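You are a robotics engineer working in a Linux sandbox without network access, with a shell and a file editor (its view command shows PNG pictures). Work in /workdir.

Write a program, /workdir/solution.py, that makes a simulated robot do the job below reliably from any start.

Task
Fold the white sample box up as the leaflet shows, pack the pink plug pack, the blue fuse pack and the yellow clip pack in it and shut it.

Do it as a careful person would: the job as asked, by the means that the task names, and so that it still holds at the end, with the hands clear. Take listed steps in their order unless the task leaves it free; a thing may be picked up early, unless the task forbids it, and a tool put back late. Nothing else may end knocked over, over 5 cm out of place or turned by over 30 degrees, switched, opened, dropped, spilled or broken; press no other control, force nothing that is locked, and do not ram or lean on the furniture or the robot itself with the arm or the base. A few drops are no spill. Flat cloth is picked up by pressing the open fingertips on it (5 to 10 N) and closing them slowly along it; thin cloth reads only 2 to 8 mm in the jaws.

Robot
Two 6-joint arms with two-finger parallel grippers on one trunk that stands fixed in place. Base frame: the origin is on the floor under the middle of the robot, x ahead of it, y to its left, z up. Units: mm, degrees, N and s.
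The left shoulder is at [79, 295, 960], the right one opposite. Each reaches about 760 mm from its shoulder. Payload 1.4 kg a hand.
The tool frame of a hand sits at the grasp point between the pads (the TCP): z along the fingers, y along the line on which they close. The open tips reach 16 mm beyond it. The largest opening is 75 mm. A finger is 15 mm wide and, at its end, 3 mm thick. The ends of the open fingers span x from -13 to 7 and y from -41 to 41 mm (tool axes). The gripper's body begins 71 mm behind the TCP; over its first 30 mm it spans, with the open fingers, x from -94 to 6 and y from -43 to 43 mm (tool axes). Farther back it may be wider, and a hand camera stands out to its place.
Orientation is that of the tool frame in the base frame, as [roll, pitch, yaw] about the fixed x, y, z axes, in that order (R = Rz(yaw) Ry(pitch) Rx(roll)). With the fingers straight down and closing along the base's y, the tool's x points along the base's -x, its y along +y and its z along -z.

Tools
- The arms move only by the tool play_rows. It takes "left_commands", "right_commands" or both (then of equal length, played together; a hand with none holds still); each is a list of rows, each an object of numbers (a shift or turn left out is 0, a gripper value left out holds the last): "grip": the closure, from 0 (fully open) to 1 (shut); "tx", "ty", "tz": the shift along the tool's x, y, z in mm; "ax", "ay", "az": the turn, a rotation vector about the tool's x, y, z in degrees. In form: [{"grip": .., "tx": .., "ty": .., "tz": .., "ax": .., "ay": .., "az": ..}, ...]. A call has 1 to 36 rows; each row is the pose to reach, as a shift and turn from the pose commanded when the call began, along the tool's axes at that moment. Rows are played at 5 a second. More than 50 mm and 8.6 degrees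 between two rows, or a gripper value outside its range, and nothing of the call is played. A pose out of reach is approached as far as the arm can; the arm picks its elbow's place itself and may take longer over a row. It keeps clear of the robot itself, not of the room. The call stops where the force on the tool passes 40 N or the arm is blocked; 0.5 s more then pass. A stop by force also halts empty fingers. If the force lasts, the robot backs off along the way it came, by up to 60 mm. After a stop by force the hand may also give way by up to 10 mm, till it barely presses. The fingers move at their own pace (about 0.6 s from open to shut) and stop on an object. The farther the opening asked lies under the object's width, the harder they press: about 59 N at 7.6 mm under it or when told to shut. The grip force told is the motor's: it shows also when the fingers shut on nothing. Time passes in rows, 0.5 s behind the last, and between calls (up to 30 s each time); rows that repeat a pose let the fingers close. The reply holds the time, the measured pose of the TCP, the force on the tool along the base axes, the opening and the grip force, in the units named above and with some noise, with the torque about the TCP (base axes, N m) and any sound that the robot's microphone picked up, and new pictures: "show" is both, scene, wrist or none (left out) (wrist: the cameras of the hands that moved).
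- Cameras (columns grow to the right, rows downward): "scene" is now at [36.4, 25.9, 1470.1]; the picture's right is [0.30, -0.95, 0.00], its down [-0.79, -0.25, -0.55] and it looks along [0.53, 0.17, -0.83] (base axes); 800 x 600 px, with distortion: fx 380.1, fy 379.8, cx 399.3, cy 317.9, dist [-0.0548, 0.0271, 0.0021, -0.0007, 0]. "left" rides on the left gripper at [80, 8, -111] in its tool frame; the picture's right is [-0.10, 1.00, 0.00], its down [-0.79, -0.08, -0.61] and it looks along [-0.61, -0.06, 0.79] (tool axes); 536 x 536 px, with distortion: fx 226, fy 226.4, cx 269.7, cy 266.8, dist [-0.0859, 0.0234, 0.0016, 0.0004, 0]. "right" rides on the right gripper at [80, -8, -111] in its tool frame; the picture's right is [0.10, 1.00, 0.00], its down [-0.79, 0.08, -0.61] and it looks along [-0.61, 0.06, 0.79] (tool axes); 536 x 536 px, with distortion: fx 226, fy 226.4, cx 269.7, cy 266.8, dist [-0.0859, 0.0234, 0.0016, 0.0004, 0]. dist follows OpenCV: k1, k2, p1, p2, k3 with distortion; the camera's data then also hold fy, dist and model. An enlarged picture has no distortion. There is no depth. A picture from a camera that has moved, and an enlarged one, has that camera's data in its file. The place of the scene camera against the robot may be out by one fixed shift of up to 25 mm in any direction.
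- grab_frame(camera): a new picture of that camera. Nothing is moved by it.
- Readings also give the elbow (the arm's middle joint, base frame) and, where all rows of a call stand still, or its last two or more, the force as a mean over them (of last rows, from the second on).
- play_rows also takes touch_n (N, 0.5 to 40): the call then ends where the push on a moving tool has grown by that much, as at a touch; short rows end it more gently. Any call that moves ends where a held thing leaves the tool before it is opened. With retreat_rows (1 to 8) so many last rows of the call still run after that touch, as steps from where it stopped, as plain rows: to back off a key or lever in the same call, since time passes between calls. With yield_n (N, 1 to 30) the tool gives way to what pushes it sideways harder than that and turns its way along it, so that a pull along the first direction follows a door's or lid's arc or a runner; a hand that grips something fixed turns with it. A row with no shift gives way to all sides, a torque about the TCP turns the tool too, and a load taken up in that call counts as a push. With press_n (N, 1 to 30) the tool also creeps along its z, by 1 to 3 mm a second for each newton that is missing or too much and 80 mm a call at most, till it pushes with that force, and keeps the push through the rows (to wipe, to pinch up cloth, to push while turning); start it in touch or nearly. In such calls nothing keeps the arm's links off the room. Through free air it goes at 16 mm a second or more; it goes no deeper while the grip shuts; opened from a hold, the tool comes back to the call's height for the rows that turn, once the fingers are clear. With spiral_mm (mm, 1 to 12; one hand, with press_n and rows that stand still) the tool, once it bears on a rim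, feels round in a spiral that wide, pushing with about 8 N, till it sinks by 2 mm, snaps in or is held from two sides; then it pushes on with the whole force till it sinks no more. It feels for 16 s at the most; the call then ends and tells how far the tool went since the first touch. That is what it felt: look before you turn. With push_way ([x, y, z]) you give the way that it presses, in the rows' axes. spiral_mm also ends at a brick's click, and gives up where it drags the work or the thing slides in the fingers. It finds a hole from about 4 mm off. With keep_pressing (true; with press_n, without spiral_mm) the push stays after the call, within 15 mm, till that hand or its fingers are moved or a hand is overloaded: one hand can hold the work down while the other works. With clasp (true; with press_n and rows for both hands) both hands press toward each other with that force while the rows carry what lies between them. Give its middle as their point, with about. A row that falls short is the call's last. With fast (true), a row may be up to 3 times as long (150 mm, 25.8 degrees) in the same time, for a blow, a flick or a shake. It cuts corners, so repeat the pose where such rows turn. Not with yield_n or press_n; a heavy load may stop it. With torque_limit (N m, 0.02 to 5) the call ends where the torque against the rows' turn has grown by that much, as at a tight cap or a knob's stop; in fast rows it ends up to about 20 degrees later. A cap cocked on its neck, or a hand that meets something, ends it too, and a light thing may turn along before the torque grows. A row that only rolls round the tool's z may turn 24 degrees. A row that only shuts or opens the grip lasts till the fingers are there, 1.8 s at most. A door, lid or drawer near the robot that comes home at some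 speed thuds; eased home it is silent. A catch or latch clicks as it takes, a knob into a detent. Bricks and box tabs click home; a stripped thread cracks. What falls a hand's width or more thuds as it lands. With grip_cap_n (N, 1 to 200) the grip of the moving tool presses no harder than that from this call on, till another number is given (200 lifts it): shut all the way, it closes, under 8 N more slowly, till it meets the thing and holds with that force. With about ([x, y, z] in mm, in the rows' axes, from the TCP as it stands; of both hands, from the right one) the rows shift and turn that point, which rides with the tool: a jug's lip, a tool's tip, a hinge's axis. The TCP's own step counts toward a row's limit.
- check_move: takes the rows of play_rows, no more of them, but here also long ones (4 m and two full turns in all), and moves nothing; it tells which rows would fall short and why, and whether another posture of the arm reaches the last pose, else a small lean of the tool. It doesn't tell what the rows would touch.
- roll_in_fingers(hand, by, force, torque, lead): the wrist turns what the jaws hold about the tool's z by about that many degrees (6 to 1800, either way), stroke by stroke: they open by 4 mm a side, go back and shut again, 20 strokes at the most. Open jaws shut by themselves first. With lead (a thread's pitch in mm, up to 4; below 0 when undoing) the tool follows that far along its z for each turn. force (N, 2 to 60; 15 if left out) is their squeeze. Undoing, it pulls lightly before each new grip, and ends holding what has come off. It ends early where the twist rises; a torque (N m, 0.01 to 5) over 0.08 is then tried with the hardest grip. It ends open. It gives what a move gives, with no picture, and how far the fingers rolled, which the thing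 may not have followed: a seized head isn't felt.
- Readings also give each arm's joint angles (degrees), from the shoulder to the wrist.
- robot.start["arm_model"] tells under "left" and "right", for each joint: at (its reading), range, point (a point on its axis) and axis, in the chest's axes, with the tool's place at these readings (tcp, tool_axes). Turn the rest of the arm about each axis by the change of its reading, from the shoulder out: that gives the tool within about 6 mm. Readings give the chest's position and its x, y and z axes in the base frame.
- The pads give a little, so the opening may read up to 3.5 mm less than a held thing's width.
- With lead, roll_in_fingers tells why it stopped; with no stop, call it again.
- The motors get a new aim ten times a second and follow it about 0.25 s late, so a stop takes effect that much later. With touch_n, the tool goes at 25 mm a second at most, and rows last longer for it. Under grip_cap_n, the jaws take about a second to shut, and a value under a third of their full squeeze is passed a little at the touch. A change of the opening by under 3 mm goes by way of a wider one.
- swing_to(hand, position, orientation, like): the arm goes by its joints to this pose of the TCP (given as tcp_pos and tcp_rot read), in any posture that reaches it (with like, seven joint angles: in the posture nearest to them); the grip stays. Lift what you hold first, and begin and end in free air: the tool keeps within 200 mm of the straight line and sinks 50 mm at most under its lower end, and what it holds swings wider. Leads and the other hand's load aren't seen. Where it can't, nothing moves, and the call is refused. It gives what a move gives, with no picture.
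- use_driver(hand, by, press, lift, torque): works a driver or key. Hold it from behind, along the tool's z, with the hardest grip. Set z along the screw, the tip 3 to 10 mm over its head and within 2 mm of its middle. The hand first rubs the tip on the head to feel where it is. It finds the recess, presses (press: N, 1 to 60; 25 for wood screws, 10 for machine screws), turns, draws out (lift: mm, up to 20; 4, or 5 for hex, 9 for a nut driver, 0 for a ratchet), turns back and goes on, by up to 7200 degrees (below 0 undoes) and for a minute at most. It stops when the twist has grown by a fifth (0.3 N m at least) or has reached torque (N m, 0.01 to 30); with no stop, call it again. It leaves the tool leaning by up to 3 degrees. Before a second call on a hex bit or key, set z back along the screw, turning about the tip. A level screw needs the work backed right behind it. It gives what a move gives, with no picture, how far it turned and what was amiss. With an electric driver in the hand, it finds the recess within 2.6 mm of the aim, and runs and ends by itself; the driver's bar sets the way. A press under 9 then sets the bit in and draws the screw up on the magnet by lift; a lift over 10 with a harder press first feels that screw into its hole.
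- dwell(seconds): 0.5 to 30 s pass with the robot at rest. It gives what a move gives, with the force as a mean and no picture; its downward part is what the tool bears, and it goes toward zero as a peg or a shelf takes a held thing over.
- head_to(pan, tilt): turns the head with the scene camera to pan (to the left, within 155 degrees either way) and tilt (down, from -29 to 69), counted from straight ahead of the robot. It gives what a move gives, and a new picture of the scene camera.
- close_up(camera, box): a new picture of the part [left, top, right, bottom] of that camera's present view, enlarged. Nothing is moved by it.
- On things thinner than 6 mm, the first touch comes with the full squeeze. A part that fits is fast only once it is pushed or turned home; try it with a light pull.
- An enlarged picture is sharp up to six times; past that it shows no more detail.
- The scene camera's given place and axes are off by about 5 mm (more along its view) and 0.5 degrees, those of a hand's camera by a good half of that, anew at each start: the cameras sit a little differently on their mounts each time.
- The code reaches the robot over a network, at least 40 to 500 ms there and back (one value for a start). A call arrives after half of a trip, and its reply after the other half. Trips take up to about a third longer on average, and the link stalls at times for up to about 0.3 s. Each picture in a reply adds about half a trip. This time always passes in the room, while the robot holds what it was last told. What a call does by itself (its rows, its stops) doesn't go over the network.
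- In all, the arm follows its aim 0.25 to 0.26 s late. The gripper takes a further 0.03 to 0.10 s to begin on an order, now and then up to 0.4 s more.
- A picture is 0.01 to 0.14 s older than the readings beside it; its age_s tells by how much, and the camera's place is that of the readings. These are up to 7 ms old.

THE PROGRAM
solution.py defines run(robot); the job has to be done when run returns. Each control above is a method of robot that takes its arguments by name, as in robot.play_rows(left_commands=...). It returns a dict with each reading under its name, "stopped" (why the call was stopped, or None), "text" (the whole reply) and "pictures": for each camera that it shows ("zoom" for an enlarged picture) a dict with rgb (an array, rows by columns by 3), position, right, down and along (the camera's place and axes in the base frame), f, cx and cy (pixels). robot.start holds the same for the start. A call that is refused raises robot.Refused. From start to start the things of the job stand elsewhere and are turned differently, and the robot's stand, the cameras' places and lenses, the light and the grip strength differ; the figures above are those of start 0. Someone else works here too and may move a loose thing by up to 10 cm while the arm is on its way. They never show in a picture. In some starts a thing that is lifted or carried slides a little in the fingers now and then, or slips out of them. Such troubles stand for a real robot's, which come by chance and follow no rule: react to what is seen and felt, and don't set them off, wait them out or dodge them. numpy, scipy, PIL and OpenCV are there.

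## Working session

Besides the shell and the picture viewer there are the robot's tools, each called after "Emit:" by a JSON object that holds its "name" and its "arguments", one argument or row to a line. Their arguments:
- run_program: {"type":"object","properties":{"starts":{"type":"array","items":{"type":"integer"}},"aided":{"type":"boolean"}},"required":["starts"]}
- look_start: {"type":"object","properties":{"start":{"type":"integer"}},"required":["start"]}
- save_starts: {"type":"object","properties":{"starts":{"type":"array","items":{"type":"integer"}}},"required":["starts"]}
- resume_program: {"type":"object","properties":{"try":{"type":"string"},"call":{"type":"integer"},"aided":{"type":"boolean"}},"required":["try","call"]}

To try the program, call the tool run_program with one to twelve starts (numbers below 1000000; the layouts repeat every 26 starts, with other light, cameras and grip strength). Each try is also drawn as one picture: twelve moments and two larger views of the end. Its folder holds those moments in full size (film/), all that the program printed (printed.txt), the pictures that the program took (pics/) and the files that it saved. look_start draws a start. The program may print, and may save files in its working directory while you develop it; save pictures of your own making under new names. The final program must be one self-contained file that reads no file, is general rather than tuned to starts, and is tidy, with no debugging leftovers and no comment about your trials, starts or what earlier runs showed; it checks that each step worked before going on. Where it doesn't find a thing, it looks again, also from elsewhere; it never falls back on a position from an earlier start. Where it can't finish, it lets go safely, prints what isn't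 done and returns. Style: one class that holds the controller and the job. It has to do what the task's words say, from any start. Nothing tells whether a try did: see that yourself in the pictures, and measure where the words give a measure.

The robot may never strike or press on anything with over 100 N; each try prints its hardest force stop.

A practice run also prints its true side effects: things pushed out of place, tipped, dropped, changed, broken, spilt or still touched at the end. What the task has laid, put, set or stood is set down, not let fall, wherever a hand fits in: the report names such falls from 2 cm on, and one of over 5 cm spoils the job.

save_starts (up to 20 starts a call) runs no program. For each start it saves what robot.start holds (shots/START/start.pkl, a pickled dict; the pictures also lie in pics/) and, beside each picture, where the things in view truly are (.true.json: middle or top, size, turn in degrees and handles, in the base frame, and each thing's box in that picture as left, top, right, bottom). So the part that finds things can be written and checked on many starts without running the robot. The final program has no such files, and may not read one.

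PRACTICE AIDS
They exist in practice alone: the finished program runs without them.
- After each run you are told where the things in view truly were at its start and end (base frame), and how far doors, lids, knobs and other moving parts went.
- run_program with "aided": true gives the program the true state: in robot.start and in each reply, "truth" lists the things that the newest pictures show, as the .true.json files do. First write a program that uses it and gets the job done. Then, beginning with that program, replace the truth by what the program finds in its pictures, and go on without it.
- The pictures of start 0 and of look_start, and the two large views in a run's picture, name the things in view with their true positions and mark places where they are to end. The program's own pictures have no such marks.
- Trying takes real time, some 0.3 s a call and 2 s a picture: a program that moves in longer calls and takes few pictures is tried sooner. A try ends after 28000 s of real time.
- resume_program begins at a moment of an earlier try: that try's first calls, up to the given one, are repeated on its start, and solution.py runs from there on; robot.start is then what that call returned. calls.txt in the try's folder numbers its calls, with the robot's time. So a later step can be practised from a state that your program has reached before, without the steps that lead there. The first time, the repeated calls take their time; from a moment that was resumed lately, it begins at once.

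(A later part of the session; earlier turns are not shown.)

```bash
cd /workdir && cat src/00_head.py src/10_arm.py
```

```text
"""Fold the white sample box, pack the three packs in it and shut it.

Frames: "base" is the robot's; "table" lies in the table top where the flat blank was first seen; "box" rides
on the underside of the box's floor, with y toward the lid and z up. Units are mm, degrees and N.
"""
from functools import cache
from itertools import product

import cv2
import numpy as np
from numpy.linalg import inv, norm
from scipy.ndimage import map_coordinates
from scipy.optimize import least_squares
from scipy.spatial.transform import Rotation

HANDS = ("left", "right")

# The arm's links, and its joints' ranges from the shoulder to the wrist.
SHOULDER_OUT, UPPER_ARM, FOREARM, ELBOW_BEND, WRIST_LINK = 20.0, 264.0, 252.2, 13.76, 74.0
WRIST_TO_TCP = np.array([44.0, 0.0, 166.3])
JOINT_LOW = np.array([-140.0, -88.0, 26.0, -88.0, -88.0, -118.0])
JOINT_HIGH = np.array([140.0, 118.0, 175.0, 88.0, 88.0, 118.0])
JOINT_STIFFNESS = np.array([70.0, 70.0, 45.0, 12.5, 10.5, 10.5])  # N m / rad
JOINT_LAG = np.array([0.16, 0.32, 0.28, 0.24, 0.3, 0.27])  # by which friction keeps a joint short of its aim
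MOST_GIVE = 102.0  # a call that ends with the hand much farther than this from its aim counts as blocked
PASSING_GIVE = 160.0
MOST_ROWS = 36
DOWN = np.diag([-1.0, 1.0, -1.0])
TRUNK_FRONT, TRUNK_TOP = 168.0, 875.0
FULL_OPENING = 75.0
TIP = 16.0  # how far the fingertips reach beyond the TCP

# The blank: each panel's parent, a point on its crease, the crease's axis, and its outline when flat.
CARD = 3.0
CREASE_MOMENT = 1.55  # N mm that bend one mm of crease
PANELS = {
    "floor": (None, (0, 0), (1, 0), [(-71.5, -61.5), (71.5, -61.5), (71.5, 61.5), (-71.5, 61.5)]),
    "front": ("floor", (0, -61.5), (-1, 0), [(-72.8, -61.5), (-72.8, -104.6), (72.8, -104.6), (72.8, -61.5)]),
    "rim": ("front", (0, -104.6), (-1, 0), [(-68.7, -104.6), (-68.7, -111.3), (68.7, -111.3), (68.7, -104.6)]),
    "inner": ("rim", (0, -111.3), (-1, 0),
              [(-68.7, -111.3), (-66, -151.1), (-56.7, -151.1), (-54.7, -154), (-23.7, -154), (-21.7, -151.1),
               (21.7, -151.1), (23.7, -154), (54.7, -154), (56.7, -151.1), (66, -151.1), (68.7, -111.3)]),
    "back": ("floor", (0, 61.5), (1, 0), [(71.5, 61.5), (71.5, 104.7), (-71.5, 104.7), (-71.5, 61.5)]),
    "lid": ("back", (0, 104.7), (1, 0), [(67, 104.7), (67, 217.6), (-67, 217.6), (-67, 104.7)]),
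    "flap": ("lid", (0, 217.6), (1, 0), [(62.3, 217.6), (50.7, 252), (-50.7, 252), (-62.3, 217.6)]),
}
for _side, _s in (("far", 1), ("near", -1)):
    for _name, _parent, _point, _axis, _outline in (
            ("side", "floor", (71.5, 0), (0, -1), [(71.5, -58.2), (114.5, -58.2), (114.5, 58.2), (71.5, 58.2)]),
            ("front ear", _side + " side", (94, -58.2), (-1, 0),
             [(75.6, -58.2), (75.6, -113), (103, -113), (112.6, -93), (112.6, -58.2)]),
            ("back ear", _side + " side", (94, 58.2), (1, 0),
             [(112.6, 58.2), (112.6, 88), (103, 108.4), (75.6, 108.4), (75.6, 58.2)]),
            ("wing", "lid", (67, 161), (0, -1),
             [(67, 111), (74, 112.7), (80, 116.8), (87, 123.7), (94, 134.7), (102, 149), (102, 197.2), (67, 210.2)])):
        PANELS[_side + " " + _name] = (_parent, (_s * _point[0], _point[1]), (_axis[0], _s * _axis[1]),
                                       [(_s * x, y) for x, y in _outline][::_s])
SLOTS = [[(x, -56.5), (x, -52), (x + 37, -52), (x + 37, -56.5)] for x in (-57.5, 20.5)]

# How light things look; two that are only one step apart may look alike.
CUT, BACKGROUND, STEEP, LEVEL = range(4)

# Pinching a panel: its width and the places along its crease that suit; the forces down, inward and of the grip.
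PINCHES = {"near side": (43, (0, 22, -22, 45, -45)), "far side": (43, (0, 22, -22, 45, -45)),
           "near wing": (35, (-10, 3, -27)), "far wing": (35, (10, -3, 27)),
           "flap": (34.4, (0, 20, -20, 38, -38)), "rim": (46.5, (0,))}
PINCH_PUSH, PINCH_PULL, PINCH_GRIP = 22.0, 10.0, 15.0
TILTS = (0, 15, -15, 30, -30)
EAR_SWEEP = 150.0

# Strokes across a crease: the inner fingertip's place (outward, up), the inward roll, the opening, the push (inward,
# down), how near the hand has to come, and how many seconds it stays.
LOOSELY = 99.0


def by_outer_tip(out, up, roll, opening, *others):
    return out - opening * np.cos(np.radians(roll)), up - opening * np.sin(np.radians(roll)), roll, opening, *others


LIFT_FRONT = [(32, 42, -2, 0, 1.5, -4, 7, 0), (20, 53, 6, 0, 3, -3, 7, 0), (11, 59, 8, 0, 3.5, -2, 6, 0),
              (14, 55, 5, 44, 0, 0, LOOSELY, 1), (14, 90, -10, 44, 0, 0, LOOSELY, 0)]
ROLL_OVER = [by_outer_tip(*row) for row in (
    (70, 92, -20, 30, 0, 0, LOOSELY, 0), (85, 50, -48, 20, 0, 0, LOOSELY, 0), (58, 20, -50, 20, 0, 0, 3, 0),
    (40, 27, -50, 20, 2, 0, 6, 0), (25, 33, -50, 20, 3, -1, 7, 0), (14, 35, -50, 20, 4, -1, 7, 0), (5, 35, -48, 30, 5, 0, 4, 0),
    (3.5, 33, -40, 34, 5, 1, 3, 0), (3.5, 31.5, -28, 30.5, 4, 5, 3, 3), (3.5, 31, -12, 27, 3, 8, 4, 5),
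    (3.5, 26, 0, 27, 2, 6, LOOSELY, 3), (3.5, 12, 0, 27, 1, 2, LOOSELY, 1), (2.5, 10, 0, 18, 1, 2, LOOSELY, 0.6),
    (2, 10, 0, 13, 1, 2, LOOSELY, 0.6), (-3, 10, 0, 0, 0, 2, LOOSELY, 2), (10, 12, 0, 30, 0, 0, LOOSELY, 0.6),
    (10, 60, 0, 30, 0, 0, LOOSELY, 0))]
PRESS_RIM = [(-3.8, 58, 0, 0, 0, 0, 1.5, 0), (-3.8, 50, 0, 0, 0, 0, 1.5, 0), (-3.8, 46, 0, 0, 0, 2, LOOSELY, 0),
             (-3.8, 46, 0, 0, 0, 10, LOOSELY, 0.4), (-3.8, 46, 0, 0, 0, 22, LOOSELY, 1), (-3.8, 60, 0, 0, 0, 0, LOOSELY, 0)]
STRADDLES = {"front": ([(("right", "front", 1), [LIFT_FRONT[2], ROLL_OVER[2], ROLL_OVER[10], PRESS_RIM[0]])],
                       [(0, -135, 22), (0, 25, 0)])}


class Stuck(Exception):
    """A step that could not be done."""


class Astray(Stuck):
    """An attempt that was broken off; it may be made again after a new look."""


def other(hand):
    return HANDS[hand == "left"]


def turn(axis, angles):
    """The rotation about x, y or z by an angle, or by each of many."""
    k, angles = "xyz".index(axis), np.radians(angles)
    i, j = (k + 1) % 3, (k + 2) % 3
    matrix = np.zeros(np.shape(angles) + (3, 3))
    matrix[..., k, k], matrix[..., i, i], matrix[..., j, j] = 1.0, np.cos(angles), np.cos(angles)
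    matrix[..., j, i], matrix[..., i, j] = np.sin(angles), -np.sin(angles)
    return matrix


def pose(position=(0, 0, 0), rotation=np.eye(3)):
    position, rotation = np.asarray(position, float), np.asarray(rotation, float)
    matrix = np.zeros(np.broadcast_shapes(position.shape[:-1], rotation.shape[:-2]) + (4, 4))
    matrix[..., :3, :3], matrix[..., :3, 3], matrix[..., 3, 3] = rotation, position, 1.0
    return matrix


def from_step(step):
    """The pose of a shift and a rotation vector."""
    step = np.array(step, float)
    return pose(step[..., :3], Rotation.from_rotvec(step[..., 3:], degrees=True).as_matrix())


def to_step(matrix):
    return np.concatenate([matrix[..., :3, 3], Rotation.from_matrix(matrix[..., :3, :3]).as_rotvec(degrees=True)], -1)


def placed(points, rotation, point_in_tool):
    """The tool poses that bring a point of the tool to given points."""
    return pose(np.asarray(points, float) - (rotation @ np.asarray(point_in_tool, float)[..., None])[..., 0], rotation)


def apply(matrix, points):
    return np.asarray(points, float) @ matrix[:3, :3].T + matrix[:3, 3]


def unit(vectors):
    vectors = np.asarray(vectors, float)
    return vectors / np.maximum(norm(vectors, axis=-1, keepdims=True), 1e-9)


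def moved_by(matrices, points):
    """Some points, as each of many poses moves them."""
    return np.asarray(points, float) @ np.swapaxes(matrices[..., :3, :3], -1, -2) + matrices[..., None, :3, 3]


def borders(outline):
    """The lines (a, b, c) around an outline's convex hull, with ax + by + c below zero inside."""
    corners = cv2.convexHull(np.float32(outline)[:, :2].copy())[:, 0].astype(float)
    normals = unit(np.roll(corners, -1, 0) - corners)[:, ::-1] * [1, -1]
    return np.c_[normals, -(corners * normals).sum(1)]


def outside(outline, points):
    """How far points lie outside an outline's convex hull, seen from above."""
    lines = borders(outline)
    return (points[..., :2] @ lines[:, :2].T + lines[:, 2]).max(-1)


def apart(one, other):
    """How unlike two poses are, with a degree weighed like a millimetre."""
    return norm(to_step(inv(one) @ other))


PARKED = {"left": pose([230, 430, 1000], DOWN), "right": pose([230, -430, 1000], DOWN)}


class BoxJob:
    """The controller and the job."""

    def __init__(self, robot):
        self.robot = robot
        self.reading = robot.start
        chest = np.array(robot.start["chest position"])
        self.shoulder = {h: chest + [*robot.start["arm_model"][h]["point"][0][:2], 0.0] for h in HANDS}
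        self.command = {h: self.read_pose(h) for h in HANDS}
        self.aimed = {h: self.inverse(h, self.command[h]) for h in HANDS}
        self.lead = {h: np.zeros(6) for h in HANDS}
        self.sag = {h: np.zeros(6) for h in HANDS}
        self.opening = {h: FULL_OPENING for h in HANDS}
        self.holder = None
        self.unsure = set()
        self.joint_error = {h: np.zeros(6) for h in HANDS}
        self.arm_base = {h: pose() for h in HANDS}
        self.mount = {h: inv(self.read_pose(h)) @ self.camera_pose(robot.start["pictures"][h]) for h in HANDS}
        self.mount_error = {h: np.zeros(6) for h in HANDS}
        self.sightings = {h: [] for h in HANDS}
        self.sighted_at = {}
        self.tip_rays = {}
        self.scene = robot.start["pictures"]["scene"]
        self.scene_base = pose()
        self.table = pose()
        self.box = pose()
        self.angle = dict.fromkeys(PANELS, 0.0)
        self.ground = self.box_points()
        self.packs = {}

    # ---------------------------------------------------------------- the arms

    def read_pose(self, hand):
        roll, pitch, yaw = self.reading[hand + "_tcp_rot"]
        return pose(self.reading[hand + "_tcp_pos"], turn("z", yaw) @ turn("y", pitch) @ turn("x", roll))

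    def forward(self, hand, joints):
        """The tool's pose in the base frame at these joint angles."""
        q = np.radians(joints)
        upper, fore, wrist = q[..., 1], q[..., 1] + q[..., 2] - np.radians(ELBOW_BEND), q[..., 1:4].sum(-1)
        out = SHOULDER_OUT + UPPER_ARM * np.sin(upper) + FOREARM * np.sin(fore) + WRIST_LINK * np.sin(wrist)
        up = UPPER_ARM * np.cos(upper) + FOREARM * np.cos(fore) + WRIST_LINK * np.cos(wrist)
        rotation = (turn("z", joints[..., 0]) @ turn("y", np.degrees(wrist)) @ turn("x", joints[..., 4])
                    @ turn("z", joints[..., 5]))
        centre = self.shoulder[hand] + np.stack([out * np.cos(q[..., 0]), out * np.sin(q[..., 0]), up], -1)
        return pose(centre + rotation @ WRIST_TO_TCP, rotation)

    def inverse(self, hand, poses):
        """The joint angles for poses in the base frame; out of reach, the elbow leaves its range."""
        x, z = poses[..., :3, 0], poses[..., :3, 2]
        centre = poses[..., :3, 3] - poses[..., :3, :3] @ WRIST_TO_TCP - self.shoulder[hand]
        swing = np.arctan2(centre[..., 1], centre[..., 0])
        radial = np.stack([np.cos(swing), np.sin(swing), 0 * swing], -1)
        across = np.cross([0, 0, 1], radial)
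        wrist = np.arctan2((z * radial).sum(-1), z[..., 2]) % (2 * np.pi)
        lean = -np.arcsin(np.clip((z * across).sum(-1), -1, 1))
        unrolled = unit(np.cross(across, z))
        roll = np.arctan2((np.cross(unrolled, x) * z).sum(-1), (unrolled * x).sum(-1))
        out = (centre * radial).sum(-1) - SHOULDER_OUT - WRIST_LINK * np.sin(wrist)
        up = centre[..., 2] - WRIST_LINK * np.cos(wrist)
        bend = np.arccos(np.clip((out ** 2 + up ** 2 - UPPER_ARM ** 2 - FOREARM ** 2) / (2 * UPPER_ARM * FOREARM), -1, 1))
        upper = np.arctan2(out, up) - np.arctan2(FOREARM * np.sin(bend), UPPER_ARM + FOREARM * np.cos(bend))
        elbow = bend + np.radians(ELBOW_BEND)
        return np.degrees(np.stack([swing, upper, elbow, wrist - upper - elbow, lean, roll], -1))

    def true_pose(self, hand, read):
        """Where the tool truly is in the table frame when the motors read this pose."""
        return self.arm_base[hand] @ self.forward(hand, self.inverse(hand, read) + self.joint_error[hand])

    def joints_for(self, hand, poses):
        return self.inverse(hand, inv(self.arm_base[hand]) @ poses) - self.joint_error[hand]

    def joint_room(self, hand, poses):
        """How many degrees the tightest joint has left at poses in the table frame."""
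        joints = self.joints_for(hand, poses)
        return np.minimum(joints - JOINT_LOW, JOINT_HIGH - joints).min(-1)

    def where(self, hand):
        return self.true_pose(hand, self.read_pose(hand))

    def aim(self, hand):
        return self.arm_base[hand] @ self.forward(hand, self.aimed[hand] + self.joint_error[hand])

    def force(self, hand):
        """The force on the tool along the box's axes."""
        force = self.reading.get(hand + "_mean force") or self.reading[hand + "_wrist_force"]
        return (self.table @ self.box)[:3, :3].T @ force

    def pushing(self, hand, tools, forces, point_in_tool=(0, 0, TIP), most=MOST_GIVE):
        """The poses to ask for so that the soft arm stays at poses and pushes with forces, both in the box frame."""
        frame = inv(self.box) @ self.arm_base[hand]
        joints = self.inverse(hand, inv(frame) @ tools)
        nudged = frame @ self.forward(hand, joints[..., None, :] + np.vstack([np.zeros(6), np.eye(6)]) * 0.01)
        tips = nudged[..., :3, 3] + (nudged[..., :3, :3] * np.asarray(point_in_tool)[..., None, None, :]).sum(-1)
        levers = (tips[..., 1:, :] - tips[..., :1, :]) / 1000 / np.radians(0.01)
        turns = (levers * np.asarray(forces, float)[..., None, :]).sum(-1) / JOINT_STIFFNESS
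        give = 950 * norm((levers * turns[..., None]).sum(-2), axis=-1, keepdims=True)
        return frame @ self.forward(hand, joints + np.degrees(turns) / np.maximum(give / most, 1))

    @staticmethod
    def spread(start, poses, step, angle=7.0):
        """Poses along straight lines through the given ones, at most a row apart."""
        rows = []
        for goal in poses:
            whole = to_step(inv(start) @ goal)
            count = max(1, int(np.ceil(max(norm(whole[:3]) / step, norm(whole[3:]) / angle) - 0.05)))
            rows += list(start @ from_step(np.outer(np.arange(1, count + 1) / count, whole)))
            start = goal
        return rows

    def rows_for(self, hand, tools, step, openings):
        """The motor poses and grips of the rows that lead through poses in the box frame.

        The motors are asked for a little more than the aim, against sag and friction; the last aim and lead are
        returned too.
        """
        rows, grips, last, aimed, lead = [self.command[hand]], [], self.aim(hand), self.aimed[hand], self.lead[hand]
        for tool, width in zip(self.box @ np.array(tools), np.broadcast_to(openings, len(tools))):
            for joints in self.joints_for(hand, np.array(self.spread(last, [tool], step))):
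                change = np.clip(joints, JOINT_LOW + 0.5, JOINT_HIGH - 0.5) - aimed
                aimed = aimed + change
                lead = lead + (JOINT_LAG * np.sign(change) - self.sag[hand] - lead) * (1 - np.exp(-abs(change)))
                rows += self.spread(rows[-1], [self.forward(hand, aimed + lead)], 47.0, 8.1)
            grips, last = grips + [1 - float(width) / FULL_OPENING] * (len(rows) - 1 - len(grips)), tool
        return rows[1:], grips, aimed, lead

    def move(self, hand, tools, step=30.0, opening=None, rest=0, **options):
        """Lead a hand through poses in the box frame, with one opening or one for each; False if it was stopped."""
        rows, grips, aimed, lead = self.rows_for(hand, list(tools) or [inv(self.box) @ self.aim(hand)], step,
                                                 self.opening[hand] if opening is None else opening)
        rows, grips = np.array(rows + rows[-1:] * rest), grips + grips[-1:] * rest
        self.opening[hand] = (1 - grips[-1]) * FULL_OPENING
        for first in range(0, len(rows), MOST_ROWS):
            steps = to_step(inv(self.command[hand]) @ rows[first:first + MOST_ROWS]).tolist()
            commands = [dict(zip(("tx", "ty", "tz", "ax", "ay", "az"), s), grip=g) for s, g in zip(steps, grips[first:])]
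            self.reading = self.robot.play_rows(**{hand + "_commands": commands}, **options)
            self.command[hand], self.aimed[hand], self.lead[hand] = rows[first:first + MOST_ROWS][-1], aimed, lead
            if self.reading["stopped"] or hand + " hand out of reach" in self.reading["text"]:
                self.commanded(hand, self.read_pose(hand))
                self.unsure.add(hand)
            if self.reading["stopped"]:
                return False
        return True

    def push(self, hand, *course, **options):
        """Move a hand, and break the attempt off if it is stopped."""
        if not self.move(hand, *course, **options):
            raise Astray("the %s hand was stopped" % hand)

    def commanded(self, hand, command):
        self.command[hand], self.lead[hand] = command, -self.sag[hand]
        self.aimed[hand] = self.inverse(hand, command) + self.sag[hand]

    def swing(self, hand, goal):
        """Go by the joints to a pose in the base frame."""
        angles = Rotation.from_matrix(goal[:3, :3]).as_euler("xyz", degrees=True)
        self.reading = self.robot.swing_to(hand=hand, position=goal[:3, 3].tolist(), orientation=angles.tolist())
        self.commanded(hand, self.read_pose(hand) if self.reading["stopped"] else goal)
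        self.unsure.discard(hand)

    def tip(self, hand):
        """Where the middle between a hand's fingertips is in the box frame."""
        return apply(inv(self.box) @ self.where(hand), (0, 0, TIP))

    def settle(self, hand, within):
        """In free air, learn how the arm sags, and make up for what the fingertips are still off their aim."""
        for attempt in range(5):
            short = np.clip(self.aimed[hand] - self.inverse(hand, self.read_pose(hand)), -1, 1)
            self.sag[hand] = self.sag[hand] - 0.25 * short * (attempt == 0)
            if norm(apply(inv(self.box) @ self.aim(hand), (0, 0, TIP)) - self.tip(hand)) < within:
                return
            self.lead[hand] = self.lead[hand] + 0.8 * short
            self.move(hand, [])
```

```bash
cd /workdir && cat src/15_room.py src/25_look.py src/30_hold.py
```

```text
    # ---------------------------------------------------------------- keeping clear

    @staticmethod
    def finger_balls(opening):
        """Balls (x, y, z, radius in the tool frame) that fill the two fingers."""
        balls = []
        for back in (1.4, 5, 10, 16, 23, 31, 40, 50, 61, 74):
            radius = np.interp(back, (0, 28, 55, 75), (1.35, 3.3, 8.5, 12))
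            edge = np.interp(back, (0, 61, 72), (-6, -66, -92))
            for x in np.linspace(7 - radius, edge + radius, 3 + int(back / 14)):
                balls += [(x, s * (opening / 2 + radius), 16 - back, radius) for s in (-1, 1)]
        return np.array(balls)

    def bulk(self, hand, tools, opening):
        """Centres and radii of balls that fill a hand and its forearm, for tool poses in the box frame."""
        balls = [(x, y, -86, 17) for x in (-79, -56, -32, -9) for y in (-28, 0, 28)]
        balls += [(-44, 0, -115, 31), (-44, 0, -140, 31), (-44, 0, -166, 36), (88, 9 if hand == "left" else -9, -122, 20)]
        balls = np.vstack([self.finger_balls(opening), balls, [(x, 0, -128, 11) for x in range(-5, 70, 17)]])
        centres = moved_by(tools, balls[:, :3])
        q = np.radians(self.inverse(hand, inv(self.arm_base[hand]) @ self.box @ tools))[..., None, :]
        upper, fore, wrist = q[..., 1], q[..., 1] + q[..., 2] - np.radians(ELBOW_BEND), q[..., 1:4].sum(-1)
        along, down, out, radii = np.array([(1, 1, 45, 36), (1, 0.5, 35, 32), (1, 0, 0, 42), (0.8, 0, 0, 40),
                                            (0.6, 0, 0, 40), (0.4, 0, 0, 40)]).T
        reach = (SHOULDER_OUT + UPPER_ARM * np.sin(upper) + along * FOREARM * np.sin(fore)
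                 + down * WRIST_LINK * np.sin(wrist) - out * np.cos(wrist))
        up = (UPPER_ARM * np.cos(upper) + along * FOREARM * np.cos(fore)
              + down * WRIST_LINK * np.cos(wrist) + out * np.sin(wrist))
        arm = self.shoulder[hand] + np.stack([reach * np.cos(q[..., 0]), reach * np.sin(q[..., 0]), up], -1)
        return np.concatenate([centres, apply(inv(self.box) @ self.arm_base[hand], arm)], -2), np.r_[balls[:, 3], radii]

    @staticmethod
    def gap(one, other):
        """The least distance between two sets of balls; the first may hold many poses."""
        (a, ra), (b, rb) = one, other
        squares = (a ** 2).sum(-1)[..., None] + (b ** 2).sum(-1) - 2 * a @ b.T
        return (np.sqrt(np.maximum(squares, 0)) - rb - ra[:, None]).min((-1, -2))

    def panel_pose(self, name, angles=None):
        """What takes a panel from the flat blank to its place in the box frame."""
        parent, point, axis, _ = PANELS[name]
        if parent is None:
            return pose()
        crease = pose([*point, CARD / 2], turn("z", np.degrees(np.arctan2(axis[1], axis[0]))))
        angle = {**self.angle, **(angles or {})}[name]
        return self.panel_pose(parent, angles) @ crease @ pose(rotation=turn("x", angle)) @ inv(crease)

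    def box_points(self):
        """Points along the edges of all panels, in the box frame."""
        return np.vstack([apply(self.panel_pose(n), self.rim_points(tuple(p[3]), 8.0)[0]) for n, p in PANELS.items()])

    def pack_gap(self, points, but=None):
        """How far points of the box frame are from the nearest pack."""
        gaps = [norm(np.maximum(abs(apply(inv(place) @ self.box, points)) - size / 2, 0), axis=-1)
                for name, (place, size) in self.packs.items() if name != but]
        return np.min(gaps + [np.full(points.shape[:-1], np.inf)], 0)

    def card_gap(self, bulk, names=PANELS, angles=None):
        """The least distance from a hand's balls to some panels."""
        gaps = []
        for name in names:
            local = apply(inv(self.panel_pose(name, angles)), bulk[0])
            gaps.append(np.hypot(np.maximum(outside(PANELS[name][3], local), 0), local[..., 2] - CARD / 2) - CARD / 2 - bulk[1])
        return np.min(gaps, (0, -1))

    def world_gap(self, bulk):
        """The least distance from a hand's balls to the robot's trunk and to what stands around the box."""
        centres, radii = apply(self.box, bulk[0]), bulk[1]
        base = apply(self.table, centres)
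        trunk = np.hypot(np.maximum(base[..., 0] - TRUNK_FRONT, 0), np.maximum(base[..., 2] - TRUNK_TOP, 0))
        clutter = np.interp(norm(centres[..., :2], axis=-1), (150, 160, 290, 300), (0, 20, 20, 65))
        above = np.where(radii > 10, centres[..., 2] - clutter, np.inf)
        behind = 150 + 0.3 * centres[..., 2] - centres[..., 0]
        return (np.min([trunk, above, behind], 0) - radii).min(-1)

    def other_gap(self, hand, bulk):
        """The least distance from a hand's balls to the other hand, as it stands and as it is aimed."""
        hand = other(hand)
        return np.min([self.gap(bulk, self.bulk(hand, inv(self.box) @ tool, self.opening[hand]))
                       for tool in (self.where(hand), self.aim(hand))], 0)

    def reach_room(self, hand, tools):
        """How much room the joints have at poses in the box frame, weighed like a distance."""
        joints = self.joints_for(hand, self.box @ tools)
        return (np.minimum(joints - JOINT_LOW, JOINT_HIGH - joints) * [3, 3, 0.8, 3, 3, 3]).min(-1)

    def travel(self, hand, goal, opening, within=2.5):
        """Go up, over the box and the other hand, and down to a pose in the box frame."""
        if self.holder == hand:
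            self.let_up(hand)
        if hand in self.unsure or norm((self.aim(hand) - self.where(hand))[:3, 3]) > 12:
            self.swing(hand, pose([0, 0, 10]) @ self.read_pose(hand))
        start, frame = inv(self.box) @ self.aim(hand), inv(self.box) @ self.arm_base[hand]
        parked = self.inverse(hand, PARKED[hand]) + self.joint_error[hand]
        ways, height = [], max(self.box_points()[:, 2].max(), 20) + 55
        for detour in (0.0, 0.3, 0.6, 1.0):
            ends = [pose([0, 0, max(0, height - p[2, 3])]) @ p for p in (start, goal)]
            a, b = np.clip(self.inverse(hand, inv(frame) @ ends), JOINT_LOW + 2, JOINT_HIGH - 2)
            t = np.linspace(0, 1, 2 + int((abs(a - b).max() + detour * abs(a - parked).max()) / 14))[:, None]
            way = frame @ self.forward(hand, a + (b - a) * t + 4 * t * (1 - t) * detour * (parked - (a + b) / 2))
            bulk = self.bulk(hand, way, max(opening, self.opening[hand]))
            gaps = np.min([self.world_gap(bulk), self.other_gap(hand, bulk) - 10, self.card_gap(bulk)], 0)
            ways.append((min(gaps.min(), gaps[0] - 2, gaps[-1] - 2, 15), -detour, list(way)))
        way = max(ways, key=lambda w: w[:2])[2] + [goal]
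        self.push(hand, way, 40.0, [self.opening[hand]] + [opening] * (len(way) - 1))
        self.settle(hand, within)

    def park(self, hand):
        if norm(self.command[hand][:3, 3] - PARKED[hand][:3, 3]) > 30:
            self.travel(hand, inv(self.box) @ self.true_pose(hand, PARKED[hand]), self.opening[hand], np.inf)

    def clear_hands(self):
        """Let go of whatever is gripped and park both hands, the holding one last."""
        for hand in sorted(HANDS, key=lambda h: h == self.holder):
            width = self.reading[hand + "_gripper_width"]
            if width > self.opening[hand] + 2:
                self.move(hand, [], opening=min(width + 16, FULL_OPENING), rest=3)
            self.park(hand)

    # ---------------------------------------------------------------- seeing the box as it is folded

    @staticmethod
    @cache
    def slab(name):
        """The planes that bound a panel, and which of them are white: all but the cut edges."""
        planes = np.insert(borders(PANELS[name][3]), 2, 0, 1)
        creases = [(*p[1], 0, 1) for n, p in PANELS.items() if name in (n, p[0])]
        white = abs(planes @ np.transpose(creases)).min(1) < 0.1
        return np.vstack([planes, (0, 0, 1, -CARD), (0, 0, -1, 0)]), np.r_[white, True, True]

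    def shade(self, eye, points, frames):
        """What the rays from an eye through some points meet first: cut edge, background, steep or level face."""
        rays, nearest, shades = points - eye, np.full(len(points), np.inf), np.full(len(points), BACKGROUND)
        for name, frame in frames.items():
            planes, white = self.slab(name)
            planes = planes @ inv(frame)
            rate = planes[:, :3] @ rays.T + 1e-9
            far = -(planes @ [*eye, 1])[:, None] / rate
            enter = np.where(rate < 0, far, -np.inf)
            hit = enter.max(0) < np.minimum(np.where(rate > 0, far, np.inf).min(0), nearest)
            kinds = np.where(white, np.where(planes[:, 2] > 0.75, LEVEL, STEEP), CUT)
            nearest[hit], shades[hit] = enter.max(0)[hit], kinds[enter[:, hit].argmax(0)]
        return shades

    def box_edges(self, view, span, angles=None, names=PANELS):
        """Pairs of points in the box frame, some pixels to the light and to the dark side of the edges in view."""
        picture, camera = view
        eye, pairs = apply(inv(self.box), camera[:3, 3]), []
        frames = {n: self.panel_pose(n, angles) for n in PANELS}
        for name, height in product(names, (0, CARD)):
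            points, normals = self.rim_points(tuple(PANELS[name][3]), 2.5 + span / 2)
            points, along = apply(frames[name], points + [0, 0, height]), np.cross([0, 0, 1], normals) @ frames[name][:3, :3].T
            across = unit(np.cross(along, points - eye)) * norm(points - eye, axis=1)[:, None] * span / picture["f"]
            pairs.append(np.stack([points + across, points - across], 1))
        pairs = np.vstack(pairs)
        pixels = self.project(picture, camera, apply(self.box, pairs[:, 0]))
        seen = ((pixels > 0) & (pixels < picture["rgb"].shape[1::-1])).all(1) & ~self.behind_own_hand(picture, pixels)
        pairs = pairs[seen]
        close = 0.52 * pairs + 0.48 * pairs[:, ::-1]
        steps = self.shade(eye, np.reshape([pairs, close], (-1, 3)), frames).reshape(2, -1, 2) @ [1, -1]
        return np.vstack([pairs[steps.min(0) > 1], pairs[steps.max(0) < -1, ::-1]])

    @staticmethod
    def balanced(picture):
        """A picture's colours, with the white card at 1."""
        rgb = np.asarray(picture["rgb"], np.float32)
        return rgb / rgb[rgb.min(2) >= np.percentile(rgb.min(2), 94)].mean(0)

    def agreement(self, view, span, pairs):
        """From -1 to 1, how clearly a picture is light at the first and dark at the second point of each pair."""
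        picture, camera = view
        if span not in picture:
            colours = self.balanced(picture)
            grey = np.maximum(1.8 * colours.min(2) - 0.8 * colours.max(2), 0)
            picture[span] = np.log(cv2.GaussianBlur(grey, (0, 0), 0.2 + span / 3) + 0.3)
        levels = self.sample(picture[span], self.project(picture, inv(self.box) @ camera, pairs))
        return np.tanh((levels[..., 0] - levels[..., 1]) / 0.4)

    def fit_box(self, view, reach, names=PANELS):
        """The shift of the box on the table, within some reach, that suits a picture best, and how well it suits."""
        best, step = np.zeros(3), 6.0
        for span in (8, 4, 2, 1.5, 1.5):
            pairs = self.box_edges(view, span, names=names)[::1 + int(reach / 40)]
            if len(pairs) < 10:
                return pose(), 0.0
            places = step * np.arange(-int(reach / step), int(reach / step) + 1)
            tries = best + [[(x, y, a) for x, y in product(places, places)] for a in places[abs(places) < 100]]
            shifts = pose(tries * [1, 1, 0], turn("z", 0.4 * tries[..., 2]))
            scores = np.array([self.agreement(view, span, moved_by(s[:, None], pairs)).mean(1) for s in shifts])
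            k = np.unravel_index((scores - 0.015 * np.log1p(norm(tries, axis=-1))).argmax(), scores.shape)
            best, reach, step = tries[k], step, step / 2.2
        return shifts[k], scores[k]

    def fit_angle(self, view, name, low, high):
        """Set a panel to the angle between two that suits a picture best."""
        for span, step in ((2.5, 3.0), (1.5, 0.75)):
            angles = np.arange(low, high + 0.1, step)
            scores = [(self.agreement(view, span, self.box_edges(view, span, {name: a})) - 0.25).sum() for a in angles]
            self.angle[name] = angles[np.argmax(scores - 0.02 * abs(angles - self.angle[name]))]
            low, high = self.angle[name] - 3, self.angle[name] + 3

    @staticmethod
    def rides_on(name, panels):
        return name is not None and (name in panels or BoxJob.rides_on(PANELS[name][0], panels))

    def read_box(self, view, panels):
        """Find the box in a picture, and how far some panels are folded; False if it isn't there."""
        steady = [n for n in PANELS if not self.rides_on(n, panels)]
        for reach in (24, 132):
            shift, score = self.fit_box(view, reach, steady)
            if score > 0.5:
                break
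        else:
            return False
        self.box = self.box @ shift
        for name in panels:
            self.fit_angle(view, name, -6, 126)
        self.box = self.box @ self.fit_box(view, 6)[0]
        for name in panels:
            self.fit_angle(view, name, self.angle[name] - 6, self.angle[name] + 6)
        return True

    def look(self, *panels):
        """Park the hands, and see where the box is and how far some of its panels are folded."""
        self.clear_hands()
        for margin in (15, 130):
            around = [apply(self.box, self.box_points()) + (x, y, 0) for x in (-margin, margin) for y in (-margin, margin)]
            if self.read_box(self.enlarge(np.vstack(around)), panels):
                return
        raise Stuck("the box was lost from sight")

    def approach(self, hand, goal, opening):
        """Travel to a pose at the box, and make sure that nobody has moved the box meanwhile."""
        self.travel(hand, goal, opening)
        shift, score = self.fit_box(self.hand_view(hand), 6)
        if score < 0.55 or apart(goal, shift @ goal) > 7:
            before = self.box
            self.look()
            if apart(before, self.box) > 3:
                raise Astray("the box has moved")
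            self.travel(hand, goal, opening)

    def repeat(self, act, panels, done, tries, failure):
        """Act and look at some panels till a step is done."""
        for _ in range(tries):
            if done():
                return
            try:
                act()
            except (Astray, self.robot.Refused) as why:
                print("Trying again:", why)
            self.look(*panels)
        if failure and not done():
            raise Stuck(failure)

    # ---------------------------------------------------------------- holding the box down

    @staticmethod
    def merged(*bulks):
        """One set of balls out of several, each of which may hold many poses."""
        return (np.vstack([c.reshape(-1, 3) for c, _ in bulks]),
                np.concatenate([np.broadcast_to(r, c.shape[:-1]).ravel() for c, r in bulks]))

    def raised(self, angles=None):
        """The panels that do not lie flat."""
        return [n for n in PANELS if self.panel_pose(n, angles)[2, 2] < 0.99]

    def plan_hold(self, hand, spots, force, work, stages):
        """The best pose in which shut fingers press on one of some spots, and how much room it has.

        It keeps clear of the balls that the working hand sweeps, and of the panels at each of some stages.
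        """
        spot, way, lean, spin = (a.ravel() for a in np.meshgrid(
            range(len(spots)), np.arange(0, 360, 15), np.arange(10, 59, 8), np.arange(0, 360, 30)))
        rotations = turn("z", way) @ turn("y", lean) @ turn("z", spin) @ DOWN
        corners = np.c_[np.clip(-40 * rotations[:, 2, :2], (-6, -2.7), (7, 2.7)), np.full(len(spot), TIP)]
        tools = placed(np.array([[*s, CARD] for s in spots])[spot], rotations, corners)
        aims = self.pushing(hand, tools, [0, 0, -force])
        room = np.minimum(self.reach_room(hand, tools), self.reach_room(hand, aims) + 12)
        cost = 0.12 * lean + 1.0 * spot
        best = (-np.inf, -np.inf, None)
        for k in np.argsort(cost - np.minimum(room, 25)):
            if min(room[k], 25) - cost[k] <= best[0]:
                break
            bulk = self.bulk(hand, tools[k], 0)
            least = min(25, room[k], self.world_gap(bulk) + 5, self.gap(bulk, work) - 3)
            if least - cost[k] > best[0]:
                least = min(least, self.gap(self.bulk(hand, aims[k], 0), work),
                            *(self.card_gap(bulk, self.raised(s), s) + 15 for s in stages if self.raised(s)))
            if least - cost[k] > best[0]:
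                best = (least - cost[k], least, tools[k])
        return best[1:]

    def hold_for(self, strokes, spots, force, stages):
        """Choose one of some strokes, and press the box down with the other hand, clear of it.

        A stroke is its merit, its hand, and that hand's poses, aims and openings.
        """
        best, tried = (-np.inf, None, None), []
        for stroke in strokes:
            merit, hand, tools, aims, openings = stroke[:5]
            if merit <= best[0] or len(tried) == 8:
                break
            if any(h == hand and norm(to_step(inv(t) @ tools[0])[3:]) < 35 for h, t in tried):
                continue
            tried.append((hand, tools[0]))
            some = np.linspace(0, len(tools) - 1, 5).round().astype(int)
            work = self.merged(*[self.bulk(hand, np.array([tools[k], aims[k]]), openings[k]) for k in some])
            room, hold = self.plan_hold(other(hand), spots, force, work, stages)
            if room > 5 and merit + min(room - 18, 0) > best[0]:
                best = (merit + min(room - 18, 0), stroke[1:], hold)
        _, stroke, hold = best
        if stroke is None:
            raise Stuck("there is no room for both hands at the box")
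        holder = other(stroke[0])
        self.approach(holder, pose([0, 0, 14]) @ hold, 0)
        self.move(holder, [pose([0, 0, -4]) @ hold, self.pushing(holder, hold, [0, 0, -force])], 10.0)
        self.holder = holder
        return stroke

    def let_up(self, hand):
        """Take the load off the holding hand and lift it a little."""
        tool, self.holder = inv(self.box) @ self.where(hand), None
        self.move(hand, [tool, pose([0, 0, 18]) @ tool], 14.0)
```

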